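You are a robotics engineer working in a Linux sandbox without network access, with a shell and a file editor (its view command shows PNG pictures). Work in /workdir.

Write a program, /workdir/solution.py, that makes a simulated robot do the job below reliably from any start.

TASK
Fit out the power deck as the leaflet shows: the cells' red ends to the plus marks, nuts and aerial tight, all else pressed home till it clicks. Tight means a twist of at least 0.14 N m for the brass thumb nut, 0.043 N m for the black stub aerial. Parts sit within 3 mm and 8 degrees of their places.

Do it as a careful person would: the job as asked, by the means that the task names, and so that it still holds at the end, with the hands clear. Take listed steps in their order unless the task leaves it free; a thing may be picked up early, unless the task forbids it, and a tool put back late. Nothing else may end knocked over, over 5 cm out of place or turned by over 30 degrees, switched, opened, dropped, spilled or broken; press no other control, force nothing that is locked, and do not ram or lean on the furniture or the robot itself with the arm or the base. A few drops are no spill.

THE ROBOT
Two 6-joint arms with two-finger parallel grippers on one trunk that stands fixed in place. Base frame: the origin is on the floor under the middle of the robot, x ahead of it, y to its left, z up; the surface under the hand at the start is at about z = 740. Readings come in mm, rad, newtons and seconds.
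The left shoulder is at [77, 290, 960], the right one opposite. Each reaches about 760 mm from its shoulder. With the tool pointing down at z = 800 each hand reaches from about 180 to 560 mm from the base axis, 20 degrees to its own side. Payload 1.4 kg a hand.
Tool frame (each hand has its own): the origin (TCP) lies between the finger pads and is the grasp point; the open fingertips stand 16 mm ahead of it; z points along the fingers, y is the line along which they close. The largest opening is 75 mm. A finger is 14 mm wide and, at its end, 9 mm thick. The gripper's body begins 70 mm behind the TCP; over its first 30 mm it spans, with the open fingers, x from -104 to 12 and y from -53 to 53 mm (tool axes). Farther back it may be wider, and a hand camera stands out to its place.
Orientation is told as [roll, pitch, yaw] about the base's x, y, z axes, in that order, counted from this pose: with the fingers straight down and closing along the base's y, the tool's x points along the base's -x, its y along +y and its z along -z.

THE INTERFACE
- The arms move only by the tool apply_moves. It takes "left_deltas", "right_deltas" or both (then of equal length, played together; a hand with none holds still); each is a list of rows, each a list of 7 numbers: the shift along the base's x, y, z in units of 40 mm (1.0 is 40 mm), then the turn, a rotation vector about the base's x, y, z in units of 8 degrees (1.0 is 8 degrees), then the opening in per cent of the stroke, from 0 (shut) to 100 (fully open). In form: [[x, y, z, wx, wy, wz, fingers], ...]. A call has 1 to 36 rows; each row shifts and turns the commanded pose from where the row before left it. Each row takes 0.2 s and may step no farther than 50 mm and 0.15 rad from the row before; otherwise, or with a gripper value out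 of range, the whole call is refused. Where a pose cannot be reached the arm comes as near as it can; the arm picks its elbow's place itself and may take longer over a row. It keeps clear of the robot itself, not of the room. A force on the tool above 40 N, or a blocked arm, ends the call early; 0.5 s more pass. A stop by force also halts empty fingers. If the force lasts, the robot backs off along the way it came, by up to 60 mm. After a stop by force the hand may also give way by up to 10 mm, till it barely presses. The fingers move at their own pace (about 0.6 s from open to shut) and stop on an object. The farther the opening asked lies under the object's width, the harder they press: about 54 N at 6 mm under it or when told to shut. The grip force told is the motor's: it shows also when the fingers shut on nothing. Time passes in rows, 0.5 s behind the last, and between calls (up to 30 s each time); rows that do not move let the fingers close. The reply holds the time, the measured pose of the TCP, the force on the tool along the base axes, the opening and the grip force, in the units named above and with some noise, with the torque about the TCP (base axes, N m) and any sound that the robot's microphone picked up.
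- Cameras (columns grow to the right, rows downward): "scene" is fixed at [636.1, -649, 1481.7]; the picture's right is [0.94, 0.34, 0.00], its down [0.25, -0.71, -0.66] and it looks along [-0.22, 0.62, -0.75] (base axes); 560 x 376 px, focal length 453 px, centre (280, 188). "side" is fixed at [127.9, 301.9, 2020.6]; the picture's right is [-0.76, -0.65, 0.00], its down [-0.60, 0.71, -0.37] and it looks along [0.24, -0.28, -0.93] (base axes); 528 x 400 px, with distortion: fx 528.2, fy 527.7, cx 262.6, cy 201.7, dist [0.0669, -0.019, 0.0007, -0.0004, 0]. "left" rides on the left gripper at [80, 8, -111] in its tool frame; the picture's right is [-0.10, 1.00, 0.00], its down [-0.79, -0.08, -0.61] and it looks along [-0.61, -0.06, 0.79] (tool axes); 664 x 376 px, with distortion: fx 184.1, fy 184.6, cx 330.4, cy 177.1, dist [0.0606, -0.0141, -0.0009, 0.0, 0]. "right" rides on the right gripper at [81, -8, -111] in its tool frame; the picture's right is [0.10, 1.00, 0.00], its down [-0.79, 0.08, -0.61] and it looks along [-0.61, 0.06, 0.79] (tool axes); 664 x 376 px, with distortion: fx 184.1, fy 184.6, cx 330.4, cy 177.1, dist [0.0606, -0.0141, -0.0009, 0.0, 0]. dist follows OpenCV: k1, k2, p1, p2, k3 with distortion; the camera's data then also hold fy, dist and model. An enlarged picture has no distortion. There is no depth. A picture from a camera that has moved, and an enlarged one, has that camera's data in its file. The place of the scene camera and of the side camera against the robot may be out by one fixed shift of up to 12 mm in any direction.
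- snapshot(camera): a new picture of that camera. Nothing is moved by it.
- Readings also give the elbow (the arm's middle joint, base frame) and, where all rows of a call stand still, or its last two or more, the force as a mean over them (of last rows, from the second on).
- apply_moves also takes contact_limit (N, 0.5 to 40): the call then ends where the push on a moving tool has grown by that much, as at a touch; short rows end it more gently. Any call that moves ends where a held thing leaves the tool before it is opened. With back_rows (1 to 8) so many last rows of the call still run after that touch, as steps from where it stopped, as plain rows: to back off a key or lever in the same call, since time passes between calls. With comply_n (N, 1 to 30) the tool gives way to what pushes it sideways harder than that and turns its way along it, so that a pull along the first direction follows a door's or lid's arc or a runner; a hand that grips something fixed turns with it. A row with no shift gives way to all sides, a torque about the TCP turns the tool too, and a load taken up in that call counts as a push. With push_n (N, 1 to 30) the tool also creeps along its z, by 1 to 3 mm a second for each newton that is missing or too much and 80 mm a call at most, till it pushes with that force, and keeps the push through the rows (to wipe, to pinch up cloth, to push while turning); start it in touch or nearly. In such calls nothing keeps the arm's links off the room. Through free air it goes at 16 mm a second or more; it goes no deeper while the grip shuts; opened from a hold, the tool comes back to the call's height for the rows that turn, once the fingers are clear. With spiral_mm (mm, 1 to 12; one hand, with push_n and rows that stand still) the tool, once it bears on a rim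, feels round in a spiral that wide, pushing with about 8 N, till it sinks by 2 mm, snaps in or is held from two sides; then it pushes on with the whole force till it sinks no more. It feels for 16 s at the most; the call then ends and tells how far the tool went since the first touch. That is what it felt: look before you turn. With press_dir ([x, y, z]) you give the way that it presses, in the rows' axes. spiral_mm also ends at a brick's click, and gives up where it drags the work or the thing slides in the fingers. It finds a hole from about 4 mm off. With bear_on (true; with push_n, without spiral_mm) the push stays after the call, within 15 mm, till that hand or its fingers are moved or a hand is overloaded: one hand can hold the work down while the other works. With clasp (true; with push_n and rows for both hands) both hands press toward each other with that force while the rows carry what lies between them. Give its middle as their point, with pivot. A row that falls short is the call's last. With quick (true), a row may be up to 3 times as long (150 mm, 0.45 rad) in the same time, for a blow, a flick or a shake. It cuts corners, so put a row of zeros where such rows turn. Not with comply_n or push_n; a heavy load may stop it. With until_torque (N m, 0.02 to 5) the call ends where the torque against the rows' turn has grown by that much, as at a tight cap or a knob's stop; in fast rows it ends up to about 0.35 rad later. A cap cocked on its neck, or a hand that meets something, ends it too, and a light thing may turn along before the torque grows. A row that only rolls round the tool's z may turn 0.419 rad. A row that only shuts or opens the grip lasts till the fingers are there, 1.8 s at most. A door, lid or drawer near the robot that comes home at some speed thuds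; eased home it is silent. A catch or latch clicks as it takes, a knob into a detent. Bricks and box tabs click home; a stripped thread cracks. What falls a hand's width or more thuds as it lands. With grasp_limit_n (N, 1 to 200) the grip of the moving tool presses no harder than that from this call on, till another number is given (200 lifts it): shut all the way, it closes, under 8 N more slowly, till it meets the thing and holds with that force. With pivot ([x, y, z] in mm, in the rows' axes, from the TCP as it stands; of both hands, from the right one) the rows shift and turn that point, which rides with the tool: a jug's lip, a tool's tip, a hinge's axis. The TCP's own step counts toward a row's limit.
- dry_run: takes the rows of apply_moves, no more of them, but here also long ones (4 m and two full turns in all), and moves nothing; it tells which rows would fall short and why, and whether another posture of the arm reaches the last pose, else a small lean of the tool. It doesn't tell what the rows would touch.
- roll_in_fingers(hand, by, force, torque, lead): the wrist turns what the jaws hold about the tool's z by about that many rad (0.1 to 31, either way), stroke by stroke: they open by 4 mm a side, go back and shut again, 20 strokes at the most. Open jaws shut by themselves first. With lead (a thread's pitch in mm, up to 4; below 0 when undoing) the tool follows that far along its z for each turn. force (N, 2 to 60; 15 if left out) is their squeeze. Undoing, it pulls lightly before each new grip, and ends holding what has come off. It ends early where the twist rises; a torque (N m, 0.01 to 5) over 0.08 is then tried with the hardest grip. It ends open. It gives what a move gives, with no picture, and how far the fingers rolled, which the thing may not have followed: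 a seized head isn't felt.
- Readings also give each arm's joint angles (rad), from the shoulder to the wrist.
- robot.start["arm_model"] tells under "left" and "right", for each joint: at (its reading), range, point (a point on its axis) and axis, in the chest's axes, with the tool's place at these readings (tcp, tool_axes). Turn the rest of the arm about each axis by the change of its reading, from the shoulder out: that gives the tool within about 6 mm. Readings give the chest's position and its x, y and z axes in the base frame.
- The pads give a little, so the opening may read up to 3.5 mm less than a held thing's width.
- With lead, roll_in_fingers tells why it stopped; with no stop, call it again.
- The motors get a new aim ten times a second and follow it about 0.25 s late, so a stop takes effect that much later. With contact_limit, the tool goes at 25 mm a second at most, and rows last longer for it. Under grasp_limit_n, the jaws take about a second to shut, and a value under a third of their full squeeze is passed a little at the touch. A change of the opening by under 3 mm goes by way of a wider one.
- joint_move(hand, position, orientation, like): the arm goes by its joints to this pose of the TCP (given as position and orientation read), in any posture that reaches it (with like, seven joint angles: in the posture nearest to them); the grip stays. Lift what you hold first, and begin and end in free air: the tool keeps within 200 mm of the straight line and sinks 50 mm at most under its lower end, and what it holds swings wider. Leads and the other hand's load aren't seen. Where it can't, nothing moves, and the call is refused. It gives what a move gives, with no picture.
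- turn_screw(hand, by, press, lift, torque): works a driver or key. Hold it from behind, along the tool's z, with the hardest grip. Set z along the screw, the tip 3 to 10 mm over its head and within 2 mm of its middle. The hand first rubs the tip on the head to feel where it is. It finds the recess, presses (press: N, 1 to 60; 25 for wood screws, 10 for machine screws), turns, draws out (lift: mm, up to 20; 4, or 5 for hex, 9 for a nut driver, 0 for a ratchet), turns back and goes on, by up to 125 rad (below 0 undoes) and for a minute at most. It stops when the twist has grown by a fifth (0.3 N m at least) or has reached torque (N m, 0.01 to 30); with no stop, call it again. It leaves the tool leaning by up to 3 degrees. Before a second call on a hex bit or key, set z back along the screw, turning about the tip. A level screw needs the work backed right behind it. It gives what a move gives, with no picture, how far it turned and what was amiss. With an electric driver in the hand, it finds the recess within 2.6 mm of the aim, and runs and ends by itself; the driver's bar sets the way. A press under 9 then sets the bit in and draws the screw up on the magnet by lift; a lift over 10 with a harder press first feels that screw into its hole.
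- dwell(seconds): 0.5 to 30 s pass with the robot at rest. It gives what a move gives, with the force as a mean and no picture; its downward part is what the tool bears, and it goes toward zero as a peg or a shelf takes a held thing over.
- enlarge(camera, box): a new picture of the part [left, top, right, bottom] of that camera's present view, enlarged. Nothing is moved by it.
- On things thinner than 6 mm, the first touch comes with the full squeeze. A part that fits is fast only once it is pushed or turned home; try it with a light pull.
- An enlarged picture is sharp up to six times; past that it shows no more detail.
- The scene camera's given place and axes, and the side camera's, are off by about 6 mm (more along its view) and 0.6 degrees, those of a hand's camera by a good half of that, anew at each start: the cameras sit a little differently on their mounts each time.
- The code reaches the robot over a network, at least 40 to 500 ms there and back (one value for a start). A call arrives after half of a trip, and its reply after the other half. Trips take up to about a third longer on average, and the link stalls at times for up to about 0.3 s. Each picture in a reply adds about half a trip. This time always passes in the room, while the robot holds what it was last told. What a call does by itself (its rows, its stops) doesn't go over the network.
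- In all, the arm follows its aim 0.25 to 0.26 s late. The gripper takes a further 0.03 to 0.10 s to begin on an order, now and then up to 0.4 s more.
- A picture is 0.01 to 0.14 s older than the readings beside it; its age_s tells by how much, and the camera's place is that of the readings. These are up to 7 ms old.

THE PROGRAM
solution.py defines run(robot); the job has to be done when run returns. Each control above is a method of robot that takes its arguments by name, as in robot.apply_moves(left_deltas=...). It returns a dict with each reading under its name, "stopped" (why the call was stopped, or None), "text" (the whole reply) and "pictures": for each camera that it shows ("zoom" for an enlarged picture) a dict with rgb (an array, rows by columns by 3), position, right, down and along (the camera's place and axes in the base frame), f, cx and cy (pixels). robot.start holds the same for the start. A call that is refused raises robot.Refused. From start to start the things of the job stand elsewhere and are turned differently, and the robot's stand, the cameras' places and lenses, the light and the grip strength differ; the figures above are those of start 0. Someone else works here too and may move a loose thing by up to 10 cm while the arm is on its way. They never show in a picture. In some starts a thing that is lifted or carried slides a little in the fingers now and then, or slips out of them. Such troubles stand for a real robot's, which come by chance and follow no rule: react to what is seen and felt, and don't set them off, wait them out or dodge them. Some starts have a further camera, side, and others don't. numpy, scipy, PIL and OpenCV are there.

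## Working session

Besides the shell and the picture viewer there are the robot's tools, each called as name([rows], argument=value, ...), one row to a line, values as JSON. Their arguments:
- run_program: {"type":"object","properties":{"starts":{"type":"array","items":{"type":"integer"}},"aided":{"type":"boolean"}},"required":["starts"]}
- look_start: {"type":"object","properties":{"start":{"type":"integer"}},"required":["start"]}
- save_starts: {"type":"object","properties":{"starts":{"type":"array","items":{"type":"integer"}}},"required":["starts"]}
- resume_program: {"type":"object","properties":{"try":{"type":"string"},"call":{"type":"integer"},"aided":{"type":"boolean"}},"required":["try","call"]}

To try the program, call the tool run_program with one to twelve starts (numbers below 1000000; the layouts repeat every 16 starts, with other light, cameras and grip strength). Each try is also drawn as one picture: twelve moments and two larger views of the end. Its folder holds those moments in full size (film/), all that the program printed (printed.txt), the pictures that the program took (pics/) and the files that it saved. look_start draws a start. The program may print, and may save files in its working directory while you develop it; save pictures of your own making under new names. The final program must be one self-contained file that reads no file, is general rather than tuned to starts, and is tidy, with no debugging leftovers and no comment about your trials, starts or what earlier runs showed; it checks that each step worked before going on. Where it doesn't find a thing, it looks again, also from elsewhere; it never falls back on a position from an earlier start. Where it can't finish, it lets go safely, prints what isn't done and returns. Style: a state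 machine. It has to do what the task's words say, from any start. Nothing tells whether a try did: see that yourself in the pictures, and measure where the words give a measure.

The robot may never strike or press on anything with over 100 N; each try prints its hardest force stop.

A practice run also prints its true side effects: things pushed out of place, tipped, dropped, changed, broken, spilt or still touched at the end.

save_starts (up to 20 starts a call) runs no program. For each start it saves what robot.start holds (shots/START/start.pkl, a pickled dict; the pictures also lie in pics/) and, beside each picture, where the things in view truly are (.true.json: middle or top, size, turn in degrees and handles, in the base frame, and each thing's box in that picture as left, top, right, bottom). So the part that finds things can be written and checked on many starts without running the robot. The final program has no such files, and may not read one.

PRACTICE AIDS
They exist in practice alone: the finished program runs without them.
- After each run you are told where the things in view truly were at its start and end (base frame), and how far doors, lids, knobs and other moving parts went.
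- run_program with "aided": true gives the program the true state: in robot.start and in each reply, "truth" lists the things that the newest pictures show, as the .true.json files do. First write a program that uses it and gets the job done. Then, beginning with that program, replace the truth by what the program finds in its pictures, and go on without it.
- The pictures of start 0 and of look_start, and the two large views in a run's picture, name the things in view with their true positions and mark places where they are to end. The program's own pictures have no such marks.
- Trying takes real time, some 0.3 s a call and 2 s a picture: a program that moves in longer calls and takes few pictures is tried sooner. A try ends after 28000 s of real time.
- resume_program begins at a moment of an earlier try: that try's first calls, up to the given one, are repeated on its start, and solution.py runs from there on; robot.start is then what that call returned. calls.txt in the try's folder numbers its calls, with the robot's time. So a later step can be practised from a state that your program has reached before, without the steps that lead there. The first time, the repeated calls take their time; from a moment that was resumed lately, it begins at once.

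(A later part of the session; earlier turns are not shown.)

View /workdir/runs/016_start17/film.png

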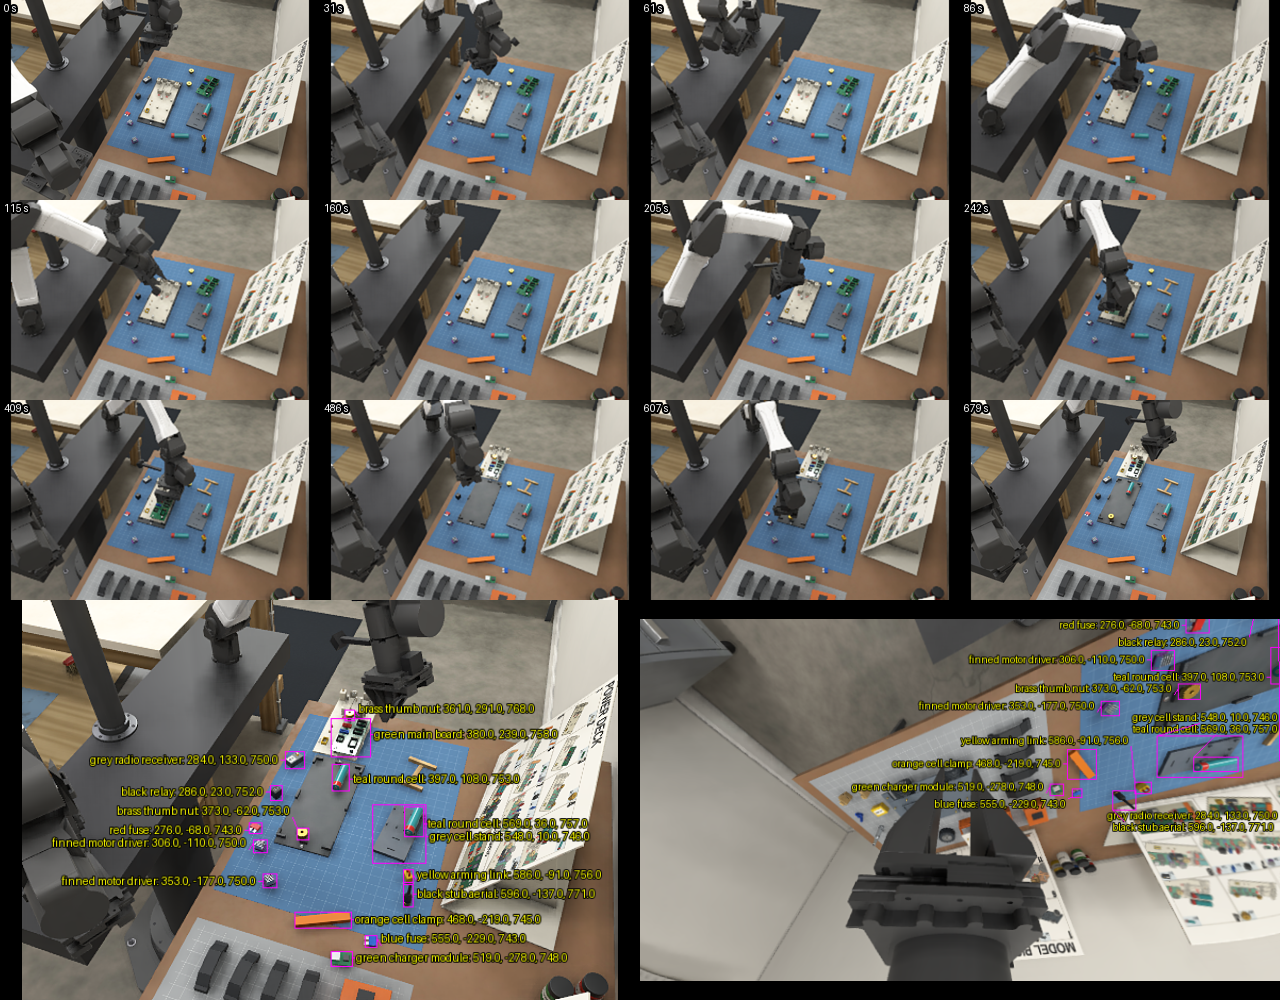

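```bash
cd /workdir && wc -l src/* dev/* && ls runs | tail -8
```

```text
   108 src/a_geom.py
    79 src/b_kin.py
   148 src/c_shapes.py
   314 src/d_vision.py
   196 src/e_kit.py
   247 src/f_arm.py
   138 src/g_find.py
    93 src/h_bench.py
    82 src/i_move.py
   187 src/j_plan.py
   260 src/k_job.py
    82 dev/ba.py
    19 dev/base.py
    36 dev/data.py
    22 dev/det.py
    34 dev/e1.py
    84 dev/e2.py
    14 dev/e3.py
    19 dev/e4.py
    61 dev/e5.py
    36 dev/e6.py
    74 dev/e7.py
    13 dev/e8.py
     4 dev/ed.py
    48 dev/fit_fingers.py
    45 dev/fit_parts.py
    41 dev/fit_tips.py
   404 dev/kin_data.pkl
    25 dev/kin_err.py
    50 dev/kin_fit.py
    19 dev/kin_test.py
     0 dev/layouts.json
    31 dev/log.py
    20 dev/m_deck.py
    49 dev/m_parts.py
     3 dev/mk.sh
    18 dev/mos.py
     0 dev/par_aerial.json
     0 dev/par_board.json
     0 dev/par_cell.json
     0 dev/par_charger.json
     0 dev/par_clamp.json
     0 dev/par_deck.json
     0 dev/par_driver.json
     0 dev/par_finger.json
     0 dev/par_fuse.json
     0 dev/par_link.json
     0 dev/par_nut.json
     0 dev/par_receiver.json
     0 dev/par_relay.json
    32 dev/plan.py
    12 dev/sheet.py
    10 dev/t.py
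    29 dev/t1.py
    23 dev/t2.py
    36 dev/v.py
   109 dev/views_aerial.pkl
   352 dev/views_board.pkl
   173 dev/views_cell.pkl
   103 dev/views_charger.pkl
   116 dev/views_clamp.pkl
    84 dev/views_deck.pkl
   204 dev/views_deck2.pkl
   234 dev/views_driver.pkl
   214 dev/views_fuse.pkl
   133 dev/views_link.pkl
   221 dev/views_nut.pkl
    88 dev/views_receiver.pkl
   127 dev/views_relay.pkl
     6 dev/wrap.py
    41 dev/x_run.py
  5450 total
012_start22
012_start28
013_start17
014_start17
015_start16
015_start25
016_start17
016_start24
```

```bash
cd /workdir && cat src/a_geom.py src/b_kin.py src/c_shapes.py
```

```text
import functools
import itertools
import math

import cv2
import numpy as np
from scipy import ndimage, optimize
from scipy.spatial.transform import Rotation

# ---------------------------------------------------------------------------
# Geometry: poses are 4 x 4 matrices, lengths are in mm, angles in rad
# ---------------------------------------------------------------------------

TABLE_Z = 740.0
DEG = math.pi / 180
TOOL_DOWN = np.diag([-1.0, 1.0, -1.0])


def rot(vector):
    return cv2.Rodrigues(np.asarray(vector, float).reshape(3, 1))[0]


def rotvec(matrix):
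    return Rotation.from_matrix(matrix[:3, :3]).as_rotvec()


def rot_x(a):
    return rot([a, 0, 0])


def rot_y(a):
    return rot([0, a, 0])


def rot_z(a):
    return rot([0, 0, a])


def pose(place=(0, 0, 0), turn=None):
    out = np.eye(4)
    out[:3, 3] = place
    if turn is not None:
        out[:3, :3] = turn
    return out


def inv(p):
    return pose(-p[:3, :3].T @ p[:3, 3], p[:3, :3].T)


def apply(p, points):
    return np.asarray(points, float) @ p[:3, :3].T + p[:3, 3]


def shifted(p, by):
    out = p.copy()
    out[:3, 3] += by
    return out


def twist(x):
    """The pose of a shift x[:3] and a rotation vector x[3:6]."""
    return pose(x[:3], rot(x[3:6]))


def untwist(p):
    return np.r_[p[:3, 3], rotvec(p)]


def difference(a, b):
    """Shift and rotation vector, in base axes, that lead from pose a to pose b."""
    return np.r_[b[:3, 3] - a[:3, 3], rotvec(b[:3, :3] @ a[:3, :3].T)]


def moved(p, by):
    return pose(p[:3, 3] + by[:3], rot(by[3:6]) @ p[:3, :3])


def motion_at(lever):
    """The matrix that carries a small shift and turn over to a point `lever` away."""
    out = np.eye(6)
    out[:3, 3:] = np.cross(np.eye(3), lever).T
    return out


def yaw_of(p):
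    return math.atan2(p[1, 0], p[0, 0])


def level(p, z):
    """The upright pose at height z that is nearest to p."""
    return pose([*p[:2, 3], z], rot_z(yaw_of(p)))


def wrap(a):
    return (a + math.pi) % (2 * math.pi) - math.pi


def norm(v):
    return float(np.linalg.norm(v))


def unit(v):
    return np.asarray(v, float) / norm(v)


def tool_pose(position, orientation):
    return pose(position, Rotation.from_euler('xyz', orientation).as_matrix() @ TOOL_DOWN)


# ---------------------------------------------------------------------------
# Arm kinematics
# ---------------------------------------------------------------------------

JOINTS = [0, 1, 3, 4, 5, 6]
UPRIGHT = np.array([0, 0, 90, 90, 90, 0]) * DEG


class Kinematics:
    """Forward and inverse kinematics of one arm, from the robot's own arm model."""

    def __init__(self, start, side):
        model = start['arm_model'][side]
        chest = pose(start['chest position'])
        at = np.array(model['at'])[JOINTS]
        self.limits = np.array(model['range'])[JOINTS]
        self.points, self.axes = [], []
        link = chest
        for point, axis, turn in zip(np.array(model['point'])[JOINTS], np.array(model['axis'])[JOINTS], UPRIGHT - at):
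            self.points.append(apply(link, point))
            self.axes.append(np.round(link[:3, :3] @ unit(axis)))
            link = link @ self.about(point, unit(axis), turn)
        self.points, self.axes = np.array(self.points), np.array(self.axes)
        self.tcp = pose(apply(link, model['tcp']), TOOL_DOWN)
        self.foot = np.r_[self.points[0, :2], 0.0]
        wrist = np.r_[self.points[5, :2], self.points[4, 2]]
        self.wrist_in_tool = apply(inv(self.tcp), wrist)
        self.wrist_drop = self.points[3, 2] - wrist[2]

    @staticmethod
    def about(point, axis, angle):
        turn = rot(axis * angle)
        return pose(point - turn @ point, turn)

    def frames(self, q):
        """The tool's pose, and each joint's point and axis, at joint angles q."""
        link, points, axes = np.eye(4), [], []
        for point, axis, turn in zip(self.points, self.axes, q - UPRIGHT):
            points.append(apply(link, point))
            axes.append(link[:3, :3] @ axis)
            link = link @ self.about(point, axis, turn)
        return link @ self.tcp, np.array(points), np.array(axes)

    def forward(self, q):
        return self.frames(q)[0]

    def inverse(self, tool):
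        """Joint angles for a tool pose, or None where the wrist is too far out."""
        wrist = apply(tool, self.wrist_in_tool) - self.foot
        azimuth = math.atan2(wrist[1], wrist[0])
        turn = rot_z(-azimuth) @ tool[:3, :3] @ TOOL_DOWN
        pitch = math.atan2(turn[0, 2], turn[2, 2])
        lean = -math.asin(np.clip(turn[1, 2], -1, 1))
        roll = math.atan2(turn[1, 0], turn[1, 1])
        shoulder, elbow, knuckle = ((p - self.foot)[[0, 2]] for p in self.points[1:4])
        reach = np.array([norm(wrist[:2]) + self.wrist_drop * math.sin(pitch),
                          wrist[2] + self.wrist_drop * math.cos(pitch)]) - shoulder
        upper, fore = elbow - shoulder, knuckle - elbow
        a, b, c = norm(upper), norm(fore), norm(reach)
        if not abs(a - b) + 20 < c < a + b - 0.5:
            return None
        rise = math.atan2(reach[1], reach[0])
        q2 = math.atan2(upper[1], upper[0]) - rise - math.acos((a * a + c * c - b * b) / (2 * a * c))
        q23 = math.atan2(fore[1], fore[0]) - rise + math.acos((b * b + c * c - a * a) / (2 * b * c))
        return UPRIGHT + [azimuth * self.axes[0, 2], q2, q23 - q2, pitch - q23,
                          lean * self.axes[4, 0], roll * self.axes[5, 2]]

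    def margin(self, q):
        """How far the nearest joint is from its end; the elbow must also stay bent."""
        room = np.minimum(q - self.limits[:, 0], self.limits[:, 1] - q)
        return float(min(room.min(), q[2] - 0.36))

    def length(self, start, end):
        """How many rows at full pace the way by the joints takes."""
        poses = [self.forward(start + (end - start) * share) for share in np.linspace(0, 1, 7)]
        steps = np.array([difference(a, b) for a, b in zip(poses, poses[1:])])
        return 6 * max(np.linalg.norm(steps[:, :3], axis=1).max() / 42, np.linalg.norm(steps[:, 3:], axis=1).max() / 0.13)


# ---------------------------------------------------------------------------
# Shapes: things are made of convex solids whose edges may be rounded
# ---------------------------------------------------------------------------

PALETTE = np.array([(215, 212, 200), (230, 230, 235), (180, 185, 195), (88, 95, 110), (55, 58, 68), (36, 37, 42),
                    (200, 165, 65), (205, 165, 30), (190, 50, 55), (215, 115, 45), (30, 115, 75), (55, 150, 165),
                    (45, 85, 195), (110, 50, 150), (160, 125, 85)])
(CREAM, WHITE, STEEL, GREY, SLATE, BLACK,
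 BRASS, YELLOW, RED, ORANGE, GREEN, TEAL,
 BLUE, PURPLE, WOOD) = range(len(PALETTE))


class Solid:
    """The hull of two rings of corners, grown all round by `rounding`."""

    def __init__(self, lower, upper, colour, rounding=0.0, smooth=False, trust=1.0, crease=0.4):
        self.rings = np.array([lower, upper], float)
        if self.normals()[-1] @ (self.rings[1].mean(0) - self.rings[0].mean(0)) < 0:
            self.rings = self.rings[:, ::-1]
        self.colour, self.rounding, self.smooth = colour, rounding, smooth
        self.trust, self.crease = trust, crease

    def placed(self, where):
        return Solid(*apply(where, self.rings), self.colour, self.rounding, self.smooth, self.trust, self.crease)

    def normals(self):
        """Outward normals of the sides, then of the lower and the upper end."""
        lower, upper = self.rings
        ahead, above = np.roll(lower, -1, 0), np.roll(upper, -1, 0)
        sides = np.cross(above - lower, upper - ahead)
        ends = [np.cross(ring - ring[0], np.roll(ring, -1, 0) - ring[0]).sum(0) for ring in self.rings]
        normals = np.vstack([sides, -ends[0], ends[1]])
        return normals / np.linalg.norm(normals, axis=1, keepdims=True)

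    def faces(self):
        lower, upper = self.rings
        return [*np.stack([lower, np.roll(lower, -1, 0), np.roll(upper, -1, 0), upper], 1), lower, upper]


def box(x, y, width, depth, z0, z1, colour, rounding=0.0, **look):
    corners = np.array([[-1, -1], [1, -1], [1, 1], [-1, 1]]) * [width / 2 - rounding, depth / 2 - rounding] + [x, y]
    return Solid(*(np.c_[corners, np.full(4, z)] for z in (z0 + rounding, z1 - rounding)), colour, rounding, **look)


def cylinder(x, y, diameter, z0, z1, colour, rounding=0.0, top=None, sides=24, **look):
    angles = np.arange(sides) * 2 * math.pi / sides
    circle = np.c_[np.cos(angles), np.sin(angles)] / math.cos(math.pi / sides) ** 0.6
    rings = [np.c_[circle * (d / 2 - rounding) + [x, y], np.full(sides, z)]
             for d, z in ((diameter, z0 + rounding), (top or diameter, z1 - rounding))]
    return Solid(*rings, colour, rounding, smooth=True, **look)


def socket(x, y, width, depth, z0, z1, colour, wall=2.5, lead=1.2, **look):
    """Four walls round a hole, bevelled at its mouth."""
    section = [(0, z0), (0, z1), (wall - lead, z1), (wall, z1 - lead), (wall, z0)]
    mitres = [[(x + i * (width / 2 - inset), y + j * (depth / 2 - inset), z) for inset, z in section]
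              for i, j in ((-1, -1), (1, -1), (1, 1), (-1, 1))]
    return [Solid(mitres[k - 1], mitres[k], colour, **look) for k in range(4)]


def patch(x, y, width, depth, z, colour, trust=1.0):
    """A flat mark on a level face."""
    return box(x, y, width, depth, z, z + 0.02, colour, trust=trust, crease=0)


def spot(x, y, diameter, z, colour, trust=1.0):
    """A round mark or hole on a level face."""
    return cylinder(x, y, diameter, z, z + 0.02, colour, trust=trust, crease=0)


class Shape:
    """Solids in one frame, with points along their edges to be matched against pictures."""

    def __init__(self, solids, spacing=1.2, counts=None):
        self.solids = solids
        self.corners = np.vstack([s.rings.reshape(-1, 3) for s in solids])
        self.colours = np.array([s.colour for s in solids])
        edges, planes, self.first_plane = [], [], []
        for index, solid in enumerate(solids):
            normals, (lower, upper) = solid.normals(), solid.rings
            n, sides = len(lower), normals[:-2]
            for a, b, other, crease in ((lower, np.roll(lower, -1, 0), normals[[-2] * n], solid.crease),
                                        (upper, np.roll(upper, -1, 0), normals[[-1] * n], solid.crease),
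                                        (lower, upper, np.roll(sides, 1, 0), 0 if solid.smooth else solid.crease)):
                edges.append(np.c_[a, b, sides, other, np.tile([solid.rounding, solid.trust, crease, index], (n, 1))])
            anchors = np.vstack([lower, lower[:1], upper[:1]])
            self.first_plane.append(sum(map(len, planes)))
            planes.append(np.c_[normals, (normals * anchors).sum(1) + 0.55 * solid.rounding - 0.06])
        edges, self.planes = np.vstack(edges), np.vstack(planes)
        lengths = np.linalg.norm(edges[:, 3:6] - edges[:, :3], axis=1)
        self.counts = np.diff(np.round(np.r_[0, np.cumsum(lengths)] / spacing)).astype(int) if counts is None else counts
        which = np.repeat(np.arange(len(edges)), self.counts)
        along = (np.arange(len(which)) - (np.cumsum(self.counts) - self.counts)[which] + 0.5) / self.counts[which]
        e = edges[which]
        self.points = e[:, :3] + (e[:, 3:6] - e[:, :3]) * along[:, None]
        self.tangents = (e[:, 3:6] - e[:, :3]) / lengths[which, None]
        self.face_a, self.face_b = e[:, 6:9], e[:, 9:12]
        self.rounding, self.trust, self.crease = e[:, 12:15].T
        self.owner = e[:, 15].astype(int)

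    def cloud(self):
        """Points all over the shape, for keeping clear of it."""
        size = np.ptp(self.corners, axis=0)
        top, _ = self.surface_from(self.corners.mean(0) + [0, 0, 2000], int(size[0] * size[1] / 14))
        return np.vstack([(self.points + self.rounding[:, None] * (self.face_a + self.face_b) / 2)[::2], top])

    def edges_from(self, eye):
        """Every edge point as it shows from `eye`, its outward direction and its weight (0 if it faces away)."""
        view = eye - self.points
        sees_a, sees_b = (self.face_a * view).sum(1) > 0, (self.face_b * view).sum(1) > 0
        middle = self.face_a + self.face_b
        middle /= np.linalg.norm(middle, axis=1, keepdims=True)
        outward = np.cross(self.tangents, view)
        outward /= np.linalg.norm(outward, axis=1, keepdims=True) * np.where((outward * middle).sum(1) < 0, -1, 1)[:, None]
        outline = sees_a != sees_b
        points = self.points + self.rounding[:, None] * np.where(outline[:, None], outward, middle)
        return points, outward, self.trust * np.where(outline, 1.0, self.crease * sees_a), outline

    def crossings(self, origins, directions, grow=0.0):
        """Where rays enter and leave each solid, in lengths of their direction vectors."""
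        normals = self.planes[:, :3].T.astype(np.float32)
        room = (self.planes[:, 3] + grow).astype(np.float32) - origins.astype(np.float32) @ normals
        speed = directions.astype(np.float32) @ normals
        speed[speed == 0] = 1e-9
        when = room / speed
        return (np.maximum.reduceat(np.where(speed < 0, when, -np.inf), self.first_plane, axis=1),
                np.minimum.reduceat(np.where(speed > 0, when, np.inf), self.first_plane, axis=1))

    def surface_from(self, eye, count):
        """Points scattered over what shows from `eye`, and the solids that they lie on."""
        low, high = self.corners.min(0), self.corners.max(0)
        rays = low + (high - low) * (np.arange(3 * count)[:, None] * [0.8191725, 0.6710436, 0.5497005] % 1) - eye
        enter, leave = self.crossings(eye[None], rays, 0.08)
        enter = np.where(enter < leave, enter, np.inf)
        hit = np.resize(np.flatnonzero(np.isfinite(enter.min(1))), count)
        return eye + rays[hit] * enter[hit].min(1, keepdims=True), enter[hit].argmin(1)

    def hides(self, points, eye, grow=0.0):
        enter, leave = self.crossings(points, eye - points, grow)
        return ((enter < leave) & (leave > 0.001) & (enter < 1)).any(1)

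    def distance(self, points):
        """About how far each point lies outside the shape; negative inside."""
        outside = points.astype(np.float32) @ self.planes[:, :3].T.astype(np.float32) - self.planes[:, 3].astype(np.float32)
        return np.maximum.reduceat(outside, self.first_plane, axis=1).min(1)
```

```bash
cd /workdir && cat src/e_kit.py
```

```text
# ---------------------------------------------------------------------------
# The kit. Each part's frame has its origin under its middle and lies parallel
# to the deck's once the part is seated. The deck's origin is on its plate,
# with x toward the arming socket and y toward the board's side.
# ---------------------------------------------------------------------------

DECK_Z = TABLE_Z + 8


def deck_solids():
    faint = dict(rounding=0.4, trust=0.45)
    solids = [box(0, 0, 220, 100, -4, 0, CREAM, 0.4), box(0, 0, 256, 110, -8, -4, SLATE, **faint)]
    for s in (1, -1):
        solids += [box(0, s * 52.8, 24, 5.2, -4, 3.2, SLATE, **faint), box(s * 112.8, 0, 5.2, 16, -4, 3.2, SLATE, **faint),
                   spot(s * 122, 0, 7, -3.5, STEEL, 0.3), patch(-23, s * 17, 9, 9, 0.05, RED),
                   box(-88, s * 39.7, 15.4, 15.4, 0, 23.6, CREAM, **faint), box(-66, s * 17, 56, 10, 0, 4.3, CREAM, **faint),
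                   cylinder(-88, s * 39.7, 3.8, 21.6, 29.4, BRASS, 1.2, sides=12, crease=0)]
        for t in (1, -1):
            solids += [box(t * 103.8, s * 52.8, 14.5, 5.2, -4, 3.2, SLATE, **faint),
                       box(t * 112.8, s * 45.8, 5.2, 19.2, -4, 3.2, SLATE, **faint),
                       box(-66 + t * 35.05, s * 17, 3.3, 18, 0, 19.8, CREAM, **faint)]
            solids += [box(-66 + t * 24, s * 17 + u * 10.9, 5.8, 2.9, 0, 16, CREAM, **faint) for u in (1, -1)]
    solids += [cylinder(x, y, 8, 0, 8, CREAM, sides=16, **faint) for x, y in ((-6, 41), (46, 41), (98, 41), (46, 0))]
    for x in (-6, 98):
        solids += [cylinder(x, 0, 10, 0, 8, CREAM, sides=16, **faint), cylinder(x, 0, 4.8, 8, 16.5, STEEL, sides=12, **faint)]
    solids += [cylinder(x, -33, 3.8, -1, 5.7, BRASS, 1.0, sides=12, crease=0) for x in (20, 40)]
    return solids + socket(74, -33, 19.35, 12.35, 0, 7, YELLOW, 2.3, 1.0)


def board_solids():
    solids = [box(0, 0, 119.9, 57.9, 0, 1.7, GREEN), cylinder(52, 18, 7.7, 1.7, 10.5, SLATE, 0.4, sides=16)]
    solids += [spot(x, -19, 6, 1.7, SLATE) for x in (-52, 52)]
    for x, y, width, depth in ((-44, 14, 15.7, 21.7), (-14, 14, 15.7, 21.7), (26, 14, 27.3, 17.3), (22, -17, 17.3, 15.3)):
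        solids += socket(x, y, width, depth, 1.7, 8.75, BLACK, 2.3, 1.15)
    for x, colour in ((-26, RED), (-4, BLUE)):
        solids += socket(x, -16, 7.8, 20.8, 1.7, 8.7, colour, 2.8, 1.5)
    return solids


def nut_solids():
    return [cylinder(0, 0, 22.2, 9.3, 17.7, BRASS, 0.4, sides=32), cylinder(0, 0, 10.8, 0, 9.8, BRASS, 0.4),
            spot(0, 0, 5.8, 17.7, BLACK, 0.7)]


def cell_solids():
    lying = pose([0, 0, 9], rot_y(90 * DEG))
    return [s.placed(lying) for s in (cylinder(0, 0, 18, -32.4, 30.6, TEAL, 0.4, sides=32),
                                      cylinder(0, 0, 18.1, 19.4, 30.5, RED, sides=32, crease=1),
                                      cylinder(0, 0, 6, 29.6, 32.4, STEEL, sides=12, trust=0.3))]


def clamp_solids():
    return [box(0, 0, 16, 94, 0, 10.6, ORANGE, 0.7)]


def charger_solids():
    return [box(0, 0, 22, 12, 0, 7.4, BLACK), box(0, 0, 31.8, 21.9, 7.4, 8.8, GREEN),
            box(9.45, 0, 14.7, 13.9, 8.8, 16.1, STEEL, 0.6), box(-8, 0, 10, 10, 8.8, 15.5, SLATE, 1.5)]


def driver_solids():
    return [box(0, 0, 10, 16, 0, 7.4, BLACK), box(0, 0, 16, 21.9, 7.4, 8.8, PURPLE),
            box(0, 0, 13.9, 13.9, 8.8, 9.6, STEEL, trust=0.4),
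            *[box(i * 3.2, 0, 1.1, 13.9, 9.3, 19.9, STEEL, trust=0.6) for i in range(-2, 3)]]


def relay_solids():
    return [box(0, 0, 12, 10, 0, 7.5, BLACK), box(0, 0, 17.8, 15.8, 7.2, 25, BLACK, 0.9)]


def fuse_solids(colour):
    return [box(0, 0, 5.4, 18.9, 7.1, 19.5, colour, 0.6), *[box(0, y, 0.8, 5, 0, 7.4, STEEL) for y in (-4.75, 4.75)]]


def receiver_solids():
    return [box(0, 0, 36, 22, 0, 15.1, GREY, 1.6), cylinder(9, 0, 5.8, 14, 20.1, BRASS, 0.7, sides=16),
            patch(-8, 0, 16, 14, 15.15, WHITE)]


def link_solids():
    around, rings = np.arange(8) * math.pi / 4, []
    for a, z in [(0, 20), *[(a, 26.8) for a in np.linspace(0, math.pi, 7)], (math.pi, 20)]:
        radius = 4.55 + 1.8 * np.cos(around)
        rings.append(np.c_[radius * math.cos(a), 1.8 * np.sin(around), z + radius * math.sin(a)])
    return [box(0, 0, 14, 7, 0, 7.5, YELLOW), box(0, 0, 18.9, 11.9, 7.2, 20.8, YELLOW, 1.0),
            *[Solid(a, b, RED, smooth=True, trust=0.4, crease=0) for a, b in zip(rings, rings[1:])]]


def aerial_solids():
    return [cylinder(0, 0, 14.4, 0, 8.5, BRASS, 0.3, crease=0.6), cylinder(0, 0, 13.8, 8.5, 22.8, BLACK, crease=0),
            cylinder(0, 0, 13.8, 22.8, 31.3, BLACK, top=5.3, crease=0),
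            cylinder(0, 0, 5.6, 30.3, 62.6, BLACK, 0.6, top=4.65, sides=12, crease=0)]


def stand_solids():
    return [box(0, 0, 124, 63.5, 0, 8, GREY), *[patch(x, 0, 2, 15, 8, BLACK) for x in (20, 48)],
            *[box(x, y, 6, 3, 8, 12, GREY, trust=0.4) for x in (-50, -6) for y in (-27.8, -8.1, 8.1, 27.8)]]


def rest_solids():
    return [box(x, 0, 8, 64, 0, 10, WOOD) for x in (-36, 36)]


def finger_solids(gap, sections, rounding=0.0):
    """Both fingers in the tool's frame, from sections (z, front x, back x, inner y, outer y)."""
    solids = []
    for s in (1, -1):
        rings = [[(x, s * (gap / 2 + y), z) for x, y in ((back, inner), (front, inner), (front, outer), (back, outer))]
                 for z, front, back, inner, outer in sections]
        solids += [Solid(a, b, SLATE, rounding, crease=0) for a, b in zip(rings, rings[1:])]
    return solids


def fingertips(gap):
    """The ends of the fingers, exactly as they show."""
    shape = Shape(finger_solids(gap, [(15.1, 6.1, -4.45, 0.8, 2.27), (-4, 6.15, -22.3, 1.0, 5.63)], 0.85), 0.35)
    shape.trust *= shape.points[:, 2] > -2.5
    return shape


@functools.lru_cache(None)
def hand_in_view(gap):
    """What of the gripper is in its own camera's way."""
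    sections = (16, 7, -5.3, 0, 3.1), (-13, 7.2, -31, 0.2, 8), (-48, 8.3, -61.2, 2, 21), (-64, 9, -102, 2, 23)
    return Shape(finger_solids(gap, sections) + [box(-46, 0, 116, 110, -105, -64, SLATE), box(-44, 0, 70, 80, -210, -100, SLATE)], 50)


@functools.lru_cache(None)
def gripper(gap):
    """The room taken by the fingers, the gripper's body, the wrist and the camera on its rod."""
    sections = (16, 7, -7, 0, 9), (-13, 7.5, -31, 0.2, 9.5), (-48, 10, -63, 2, 23), (-62, 12, -104, 2, 26)
    camera = box(0, 0, 28, 46, -28, 1, SLATE).placed(pose([80, 0, -111], rot_y(-37.5 * DEG)))
    return Shape(finger_solids(gap, sections) + [box(-46, 0, 122, 114, -105, -62, SLATE), box(-44, 0, 76, 86, -210, -100, SLATE),
                                                 box(35, 0, 100, 34, -150, -124, SLATE), camera], 50)


class Kind:
    """A kind of thing: its shape, how it lies about, where the fingers can pinch it and how it goes in.

    `fold` is how often a turn about z brings it back to itself (0: always). A pinch is the axis along which the
    fingers close, and the middle and size of the box that they close on. Above `floor` a seated part is free to grip.
    It meets its guides `entry` mm above its seat.
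    """

    def __init__(self, name, solids, fold, pinches=(), floor=0.0, entry=7.0, lying=None, raised=0.0):
        self.name, self.shape, self.fold, self.floor, self.entry = name, Shape(solids, 0.8), fold, floor, entry
        self.pinches = [(axis, np.array(middle, float), np.array(size, float)) for axis, middle, size in pinches]
        low, high = self.shape.corners.min(0), self.shape.corners.max(0)
        self.middle, self.radius = (low + high) / 2, norm(high - low) / 2
        self.bounds = box(*self.middle[:2], *(high - low)[:2], low[2], high[2], GREY)
        self.symmetries = [pose(turn=rot_z(k * 2 * math.pi / (fold or 24))) for k in range(fold or 24)]
        self.usual = self.posture(np.eye(3) if lying is None else lying, raised)
        self.postures = [self.posture(np.eye(3))] if raised else [self.usual]

    def lowest(self, where):
        return min(apply(where, solid.rings)[..., 2].min() - solid.rounding for solid in self.shape.solids)

    def posture(self, turn, raised=0.0):
        rest = pose(-turn @ self.middle, turn)
        rest[2, 3] += raised - self.lowest(rest)
        fold = self.fold if abs(turn[2, 2]) > 0.99 else 1
        count = math.ceil(max(24, 1.25 * self.radius) / fold) if fold else 1
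        return Posture(self.shape, rest, np.arange(count) * 2 * math.pi / count / (fold or 1))


X, Y = 0, 1
ON_SIDE = rot_y(90 * DEG)
DECK = Kind('deck', deck_solids(), 1)
STAND = Kind('stand', stand_solids(), 1)
REST = Kind('board rest', rest_solids(), 2)
BOARD = Kind('board', board_solids(), 1, [(Y, (22, -1, 5.2), (17, 47.3, 7)), (X, (-29, 14, 5.2), (45.7, 21, 7))], 1.7, 8.5, raised=10)
NUT = Kind('thumb nut', nut_solids(), 0, [(Y, (0, 0, 13.5), (5, 22.2, 8.4))], 10.3, 6.8)
CELL = Kind('cell', cell_solids(), 1, [(Y, (0, 0, 9), (16, 18, 9))], 2, 15.5)
CLAMP = Kind('clamp', clamp_solids(), 2, [(X, (0, 0, 5.3), (16, 16, 10))], 0.5, 5.8)
CHARGER = Kind('charger', charger_solids(), 1, [(Y, (7, 0, 12.4), (10, 13.9, 7)), (X, (1.9, 0, 12.2), (29.8, 9, 6.4))], 8.8)
DRIVER = Kind('driver', driver_solids(), 2, [(axis, (0, 0, 14.6), (13.9, 13.9, 10.5)) for axis in (X, Y)], 8.8)
RELAY = Kind('relay', relay_solids(), 2, [(axis, (0, 0, 16), (17.8, 15.8, 17)) for axis in (X, Y)], 8)
RED_FUSE, BLUE_FUSE = (Kind(name, fuse_solids(colour), 2, [(axis, (0, 0, 13.3), (5.4, 18.9, 12.4)) for axis in (X, Y)], 4, lying=ON_SIDE)
                       for name, colour in (('red fuse', RED), ('blue fuse', BLUE)))
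RECEIVER = Kind('receiver', receiver_solids(), 1, [(Y, (0, 0, 7.5), (16, 22, 12)), (X, (0, 0, 7.5), (36, 16, 12))], 2, 5.7)
LINK = Kind('arming link', link_solids(), 2, [(axis, (0, 0, 14), (18.9, 11.9, 12)) for axis in (Y, X)], 7.5)
AERIAL = Kind('aerial', aerial_solids(), 0, [(Y, (0, 0, 15), (4, 13.8, 14))], 8.5, 5)

# The leaflet, step by step: what goes where on the deck
ON_BOARD = np.array([46, 19, 9.7])
LEAFLET = [[(BOARD, (46, 19, 8))],
           [(NUT, (-6, 0, 9.7)), (NUT, (98, 0, 9.7))],
           [(CELL, (-66, 17, 4.3)), (CELL, (-66, -17, 4.3))],
           [(CLAMP, (-88, 0, 23.6))],
           [(CHARGER, ON_BOARD + (26, 14, 0)), (DRIVER, ON_BOARD + (-44, 14, 0)), (DRIVER, ON_BOARD + (-14, 14, 0))],
           [(BLUE_FUSE, ON_BOARD + (-4, -16, 0)), (RED_FUSE, ON_BOARD + (-26, -16, 0)), (RELAY, ON_BOARD + (22, -17, 0))],
           [(RECEIVER, (30, -33, 0))],
           [(LINK, (74, -33, 0)), (AERIAL, (39, -33, 15.1))]]
KINDS = list(dict.fromkeys(kind for step in LEAFLET for kind, _ in step))
```

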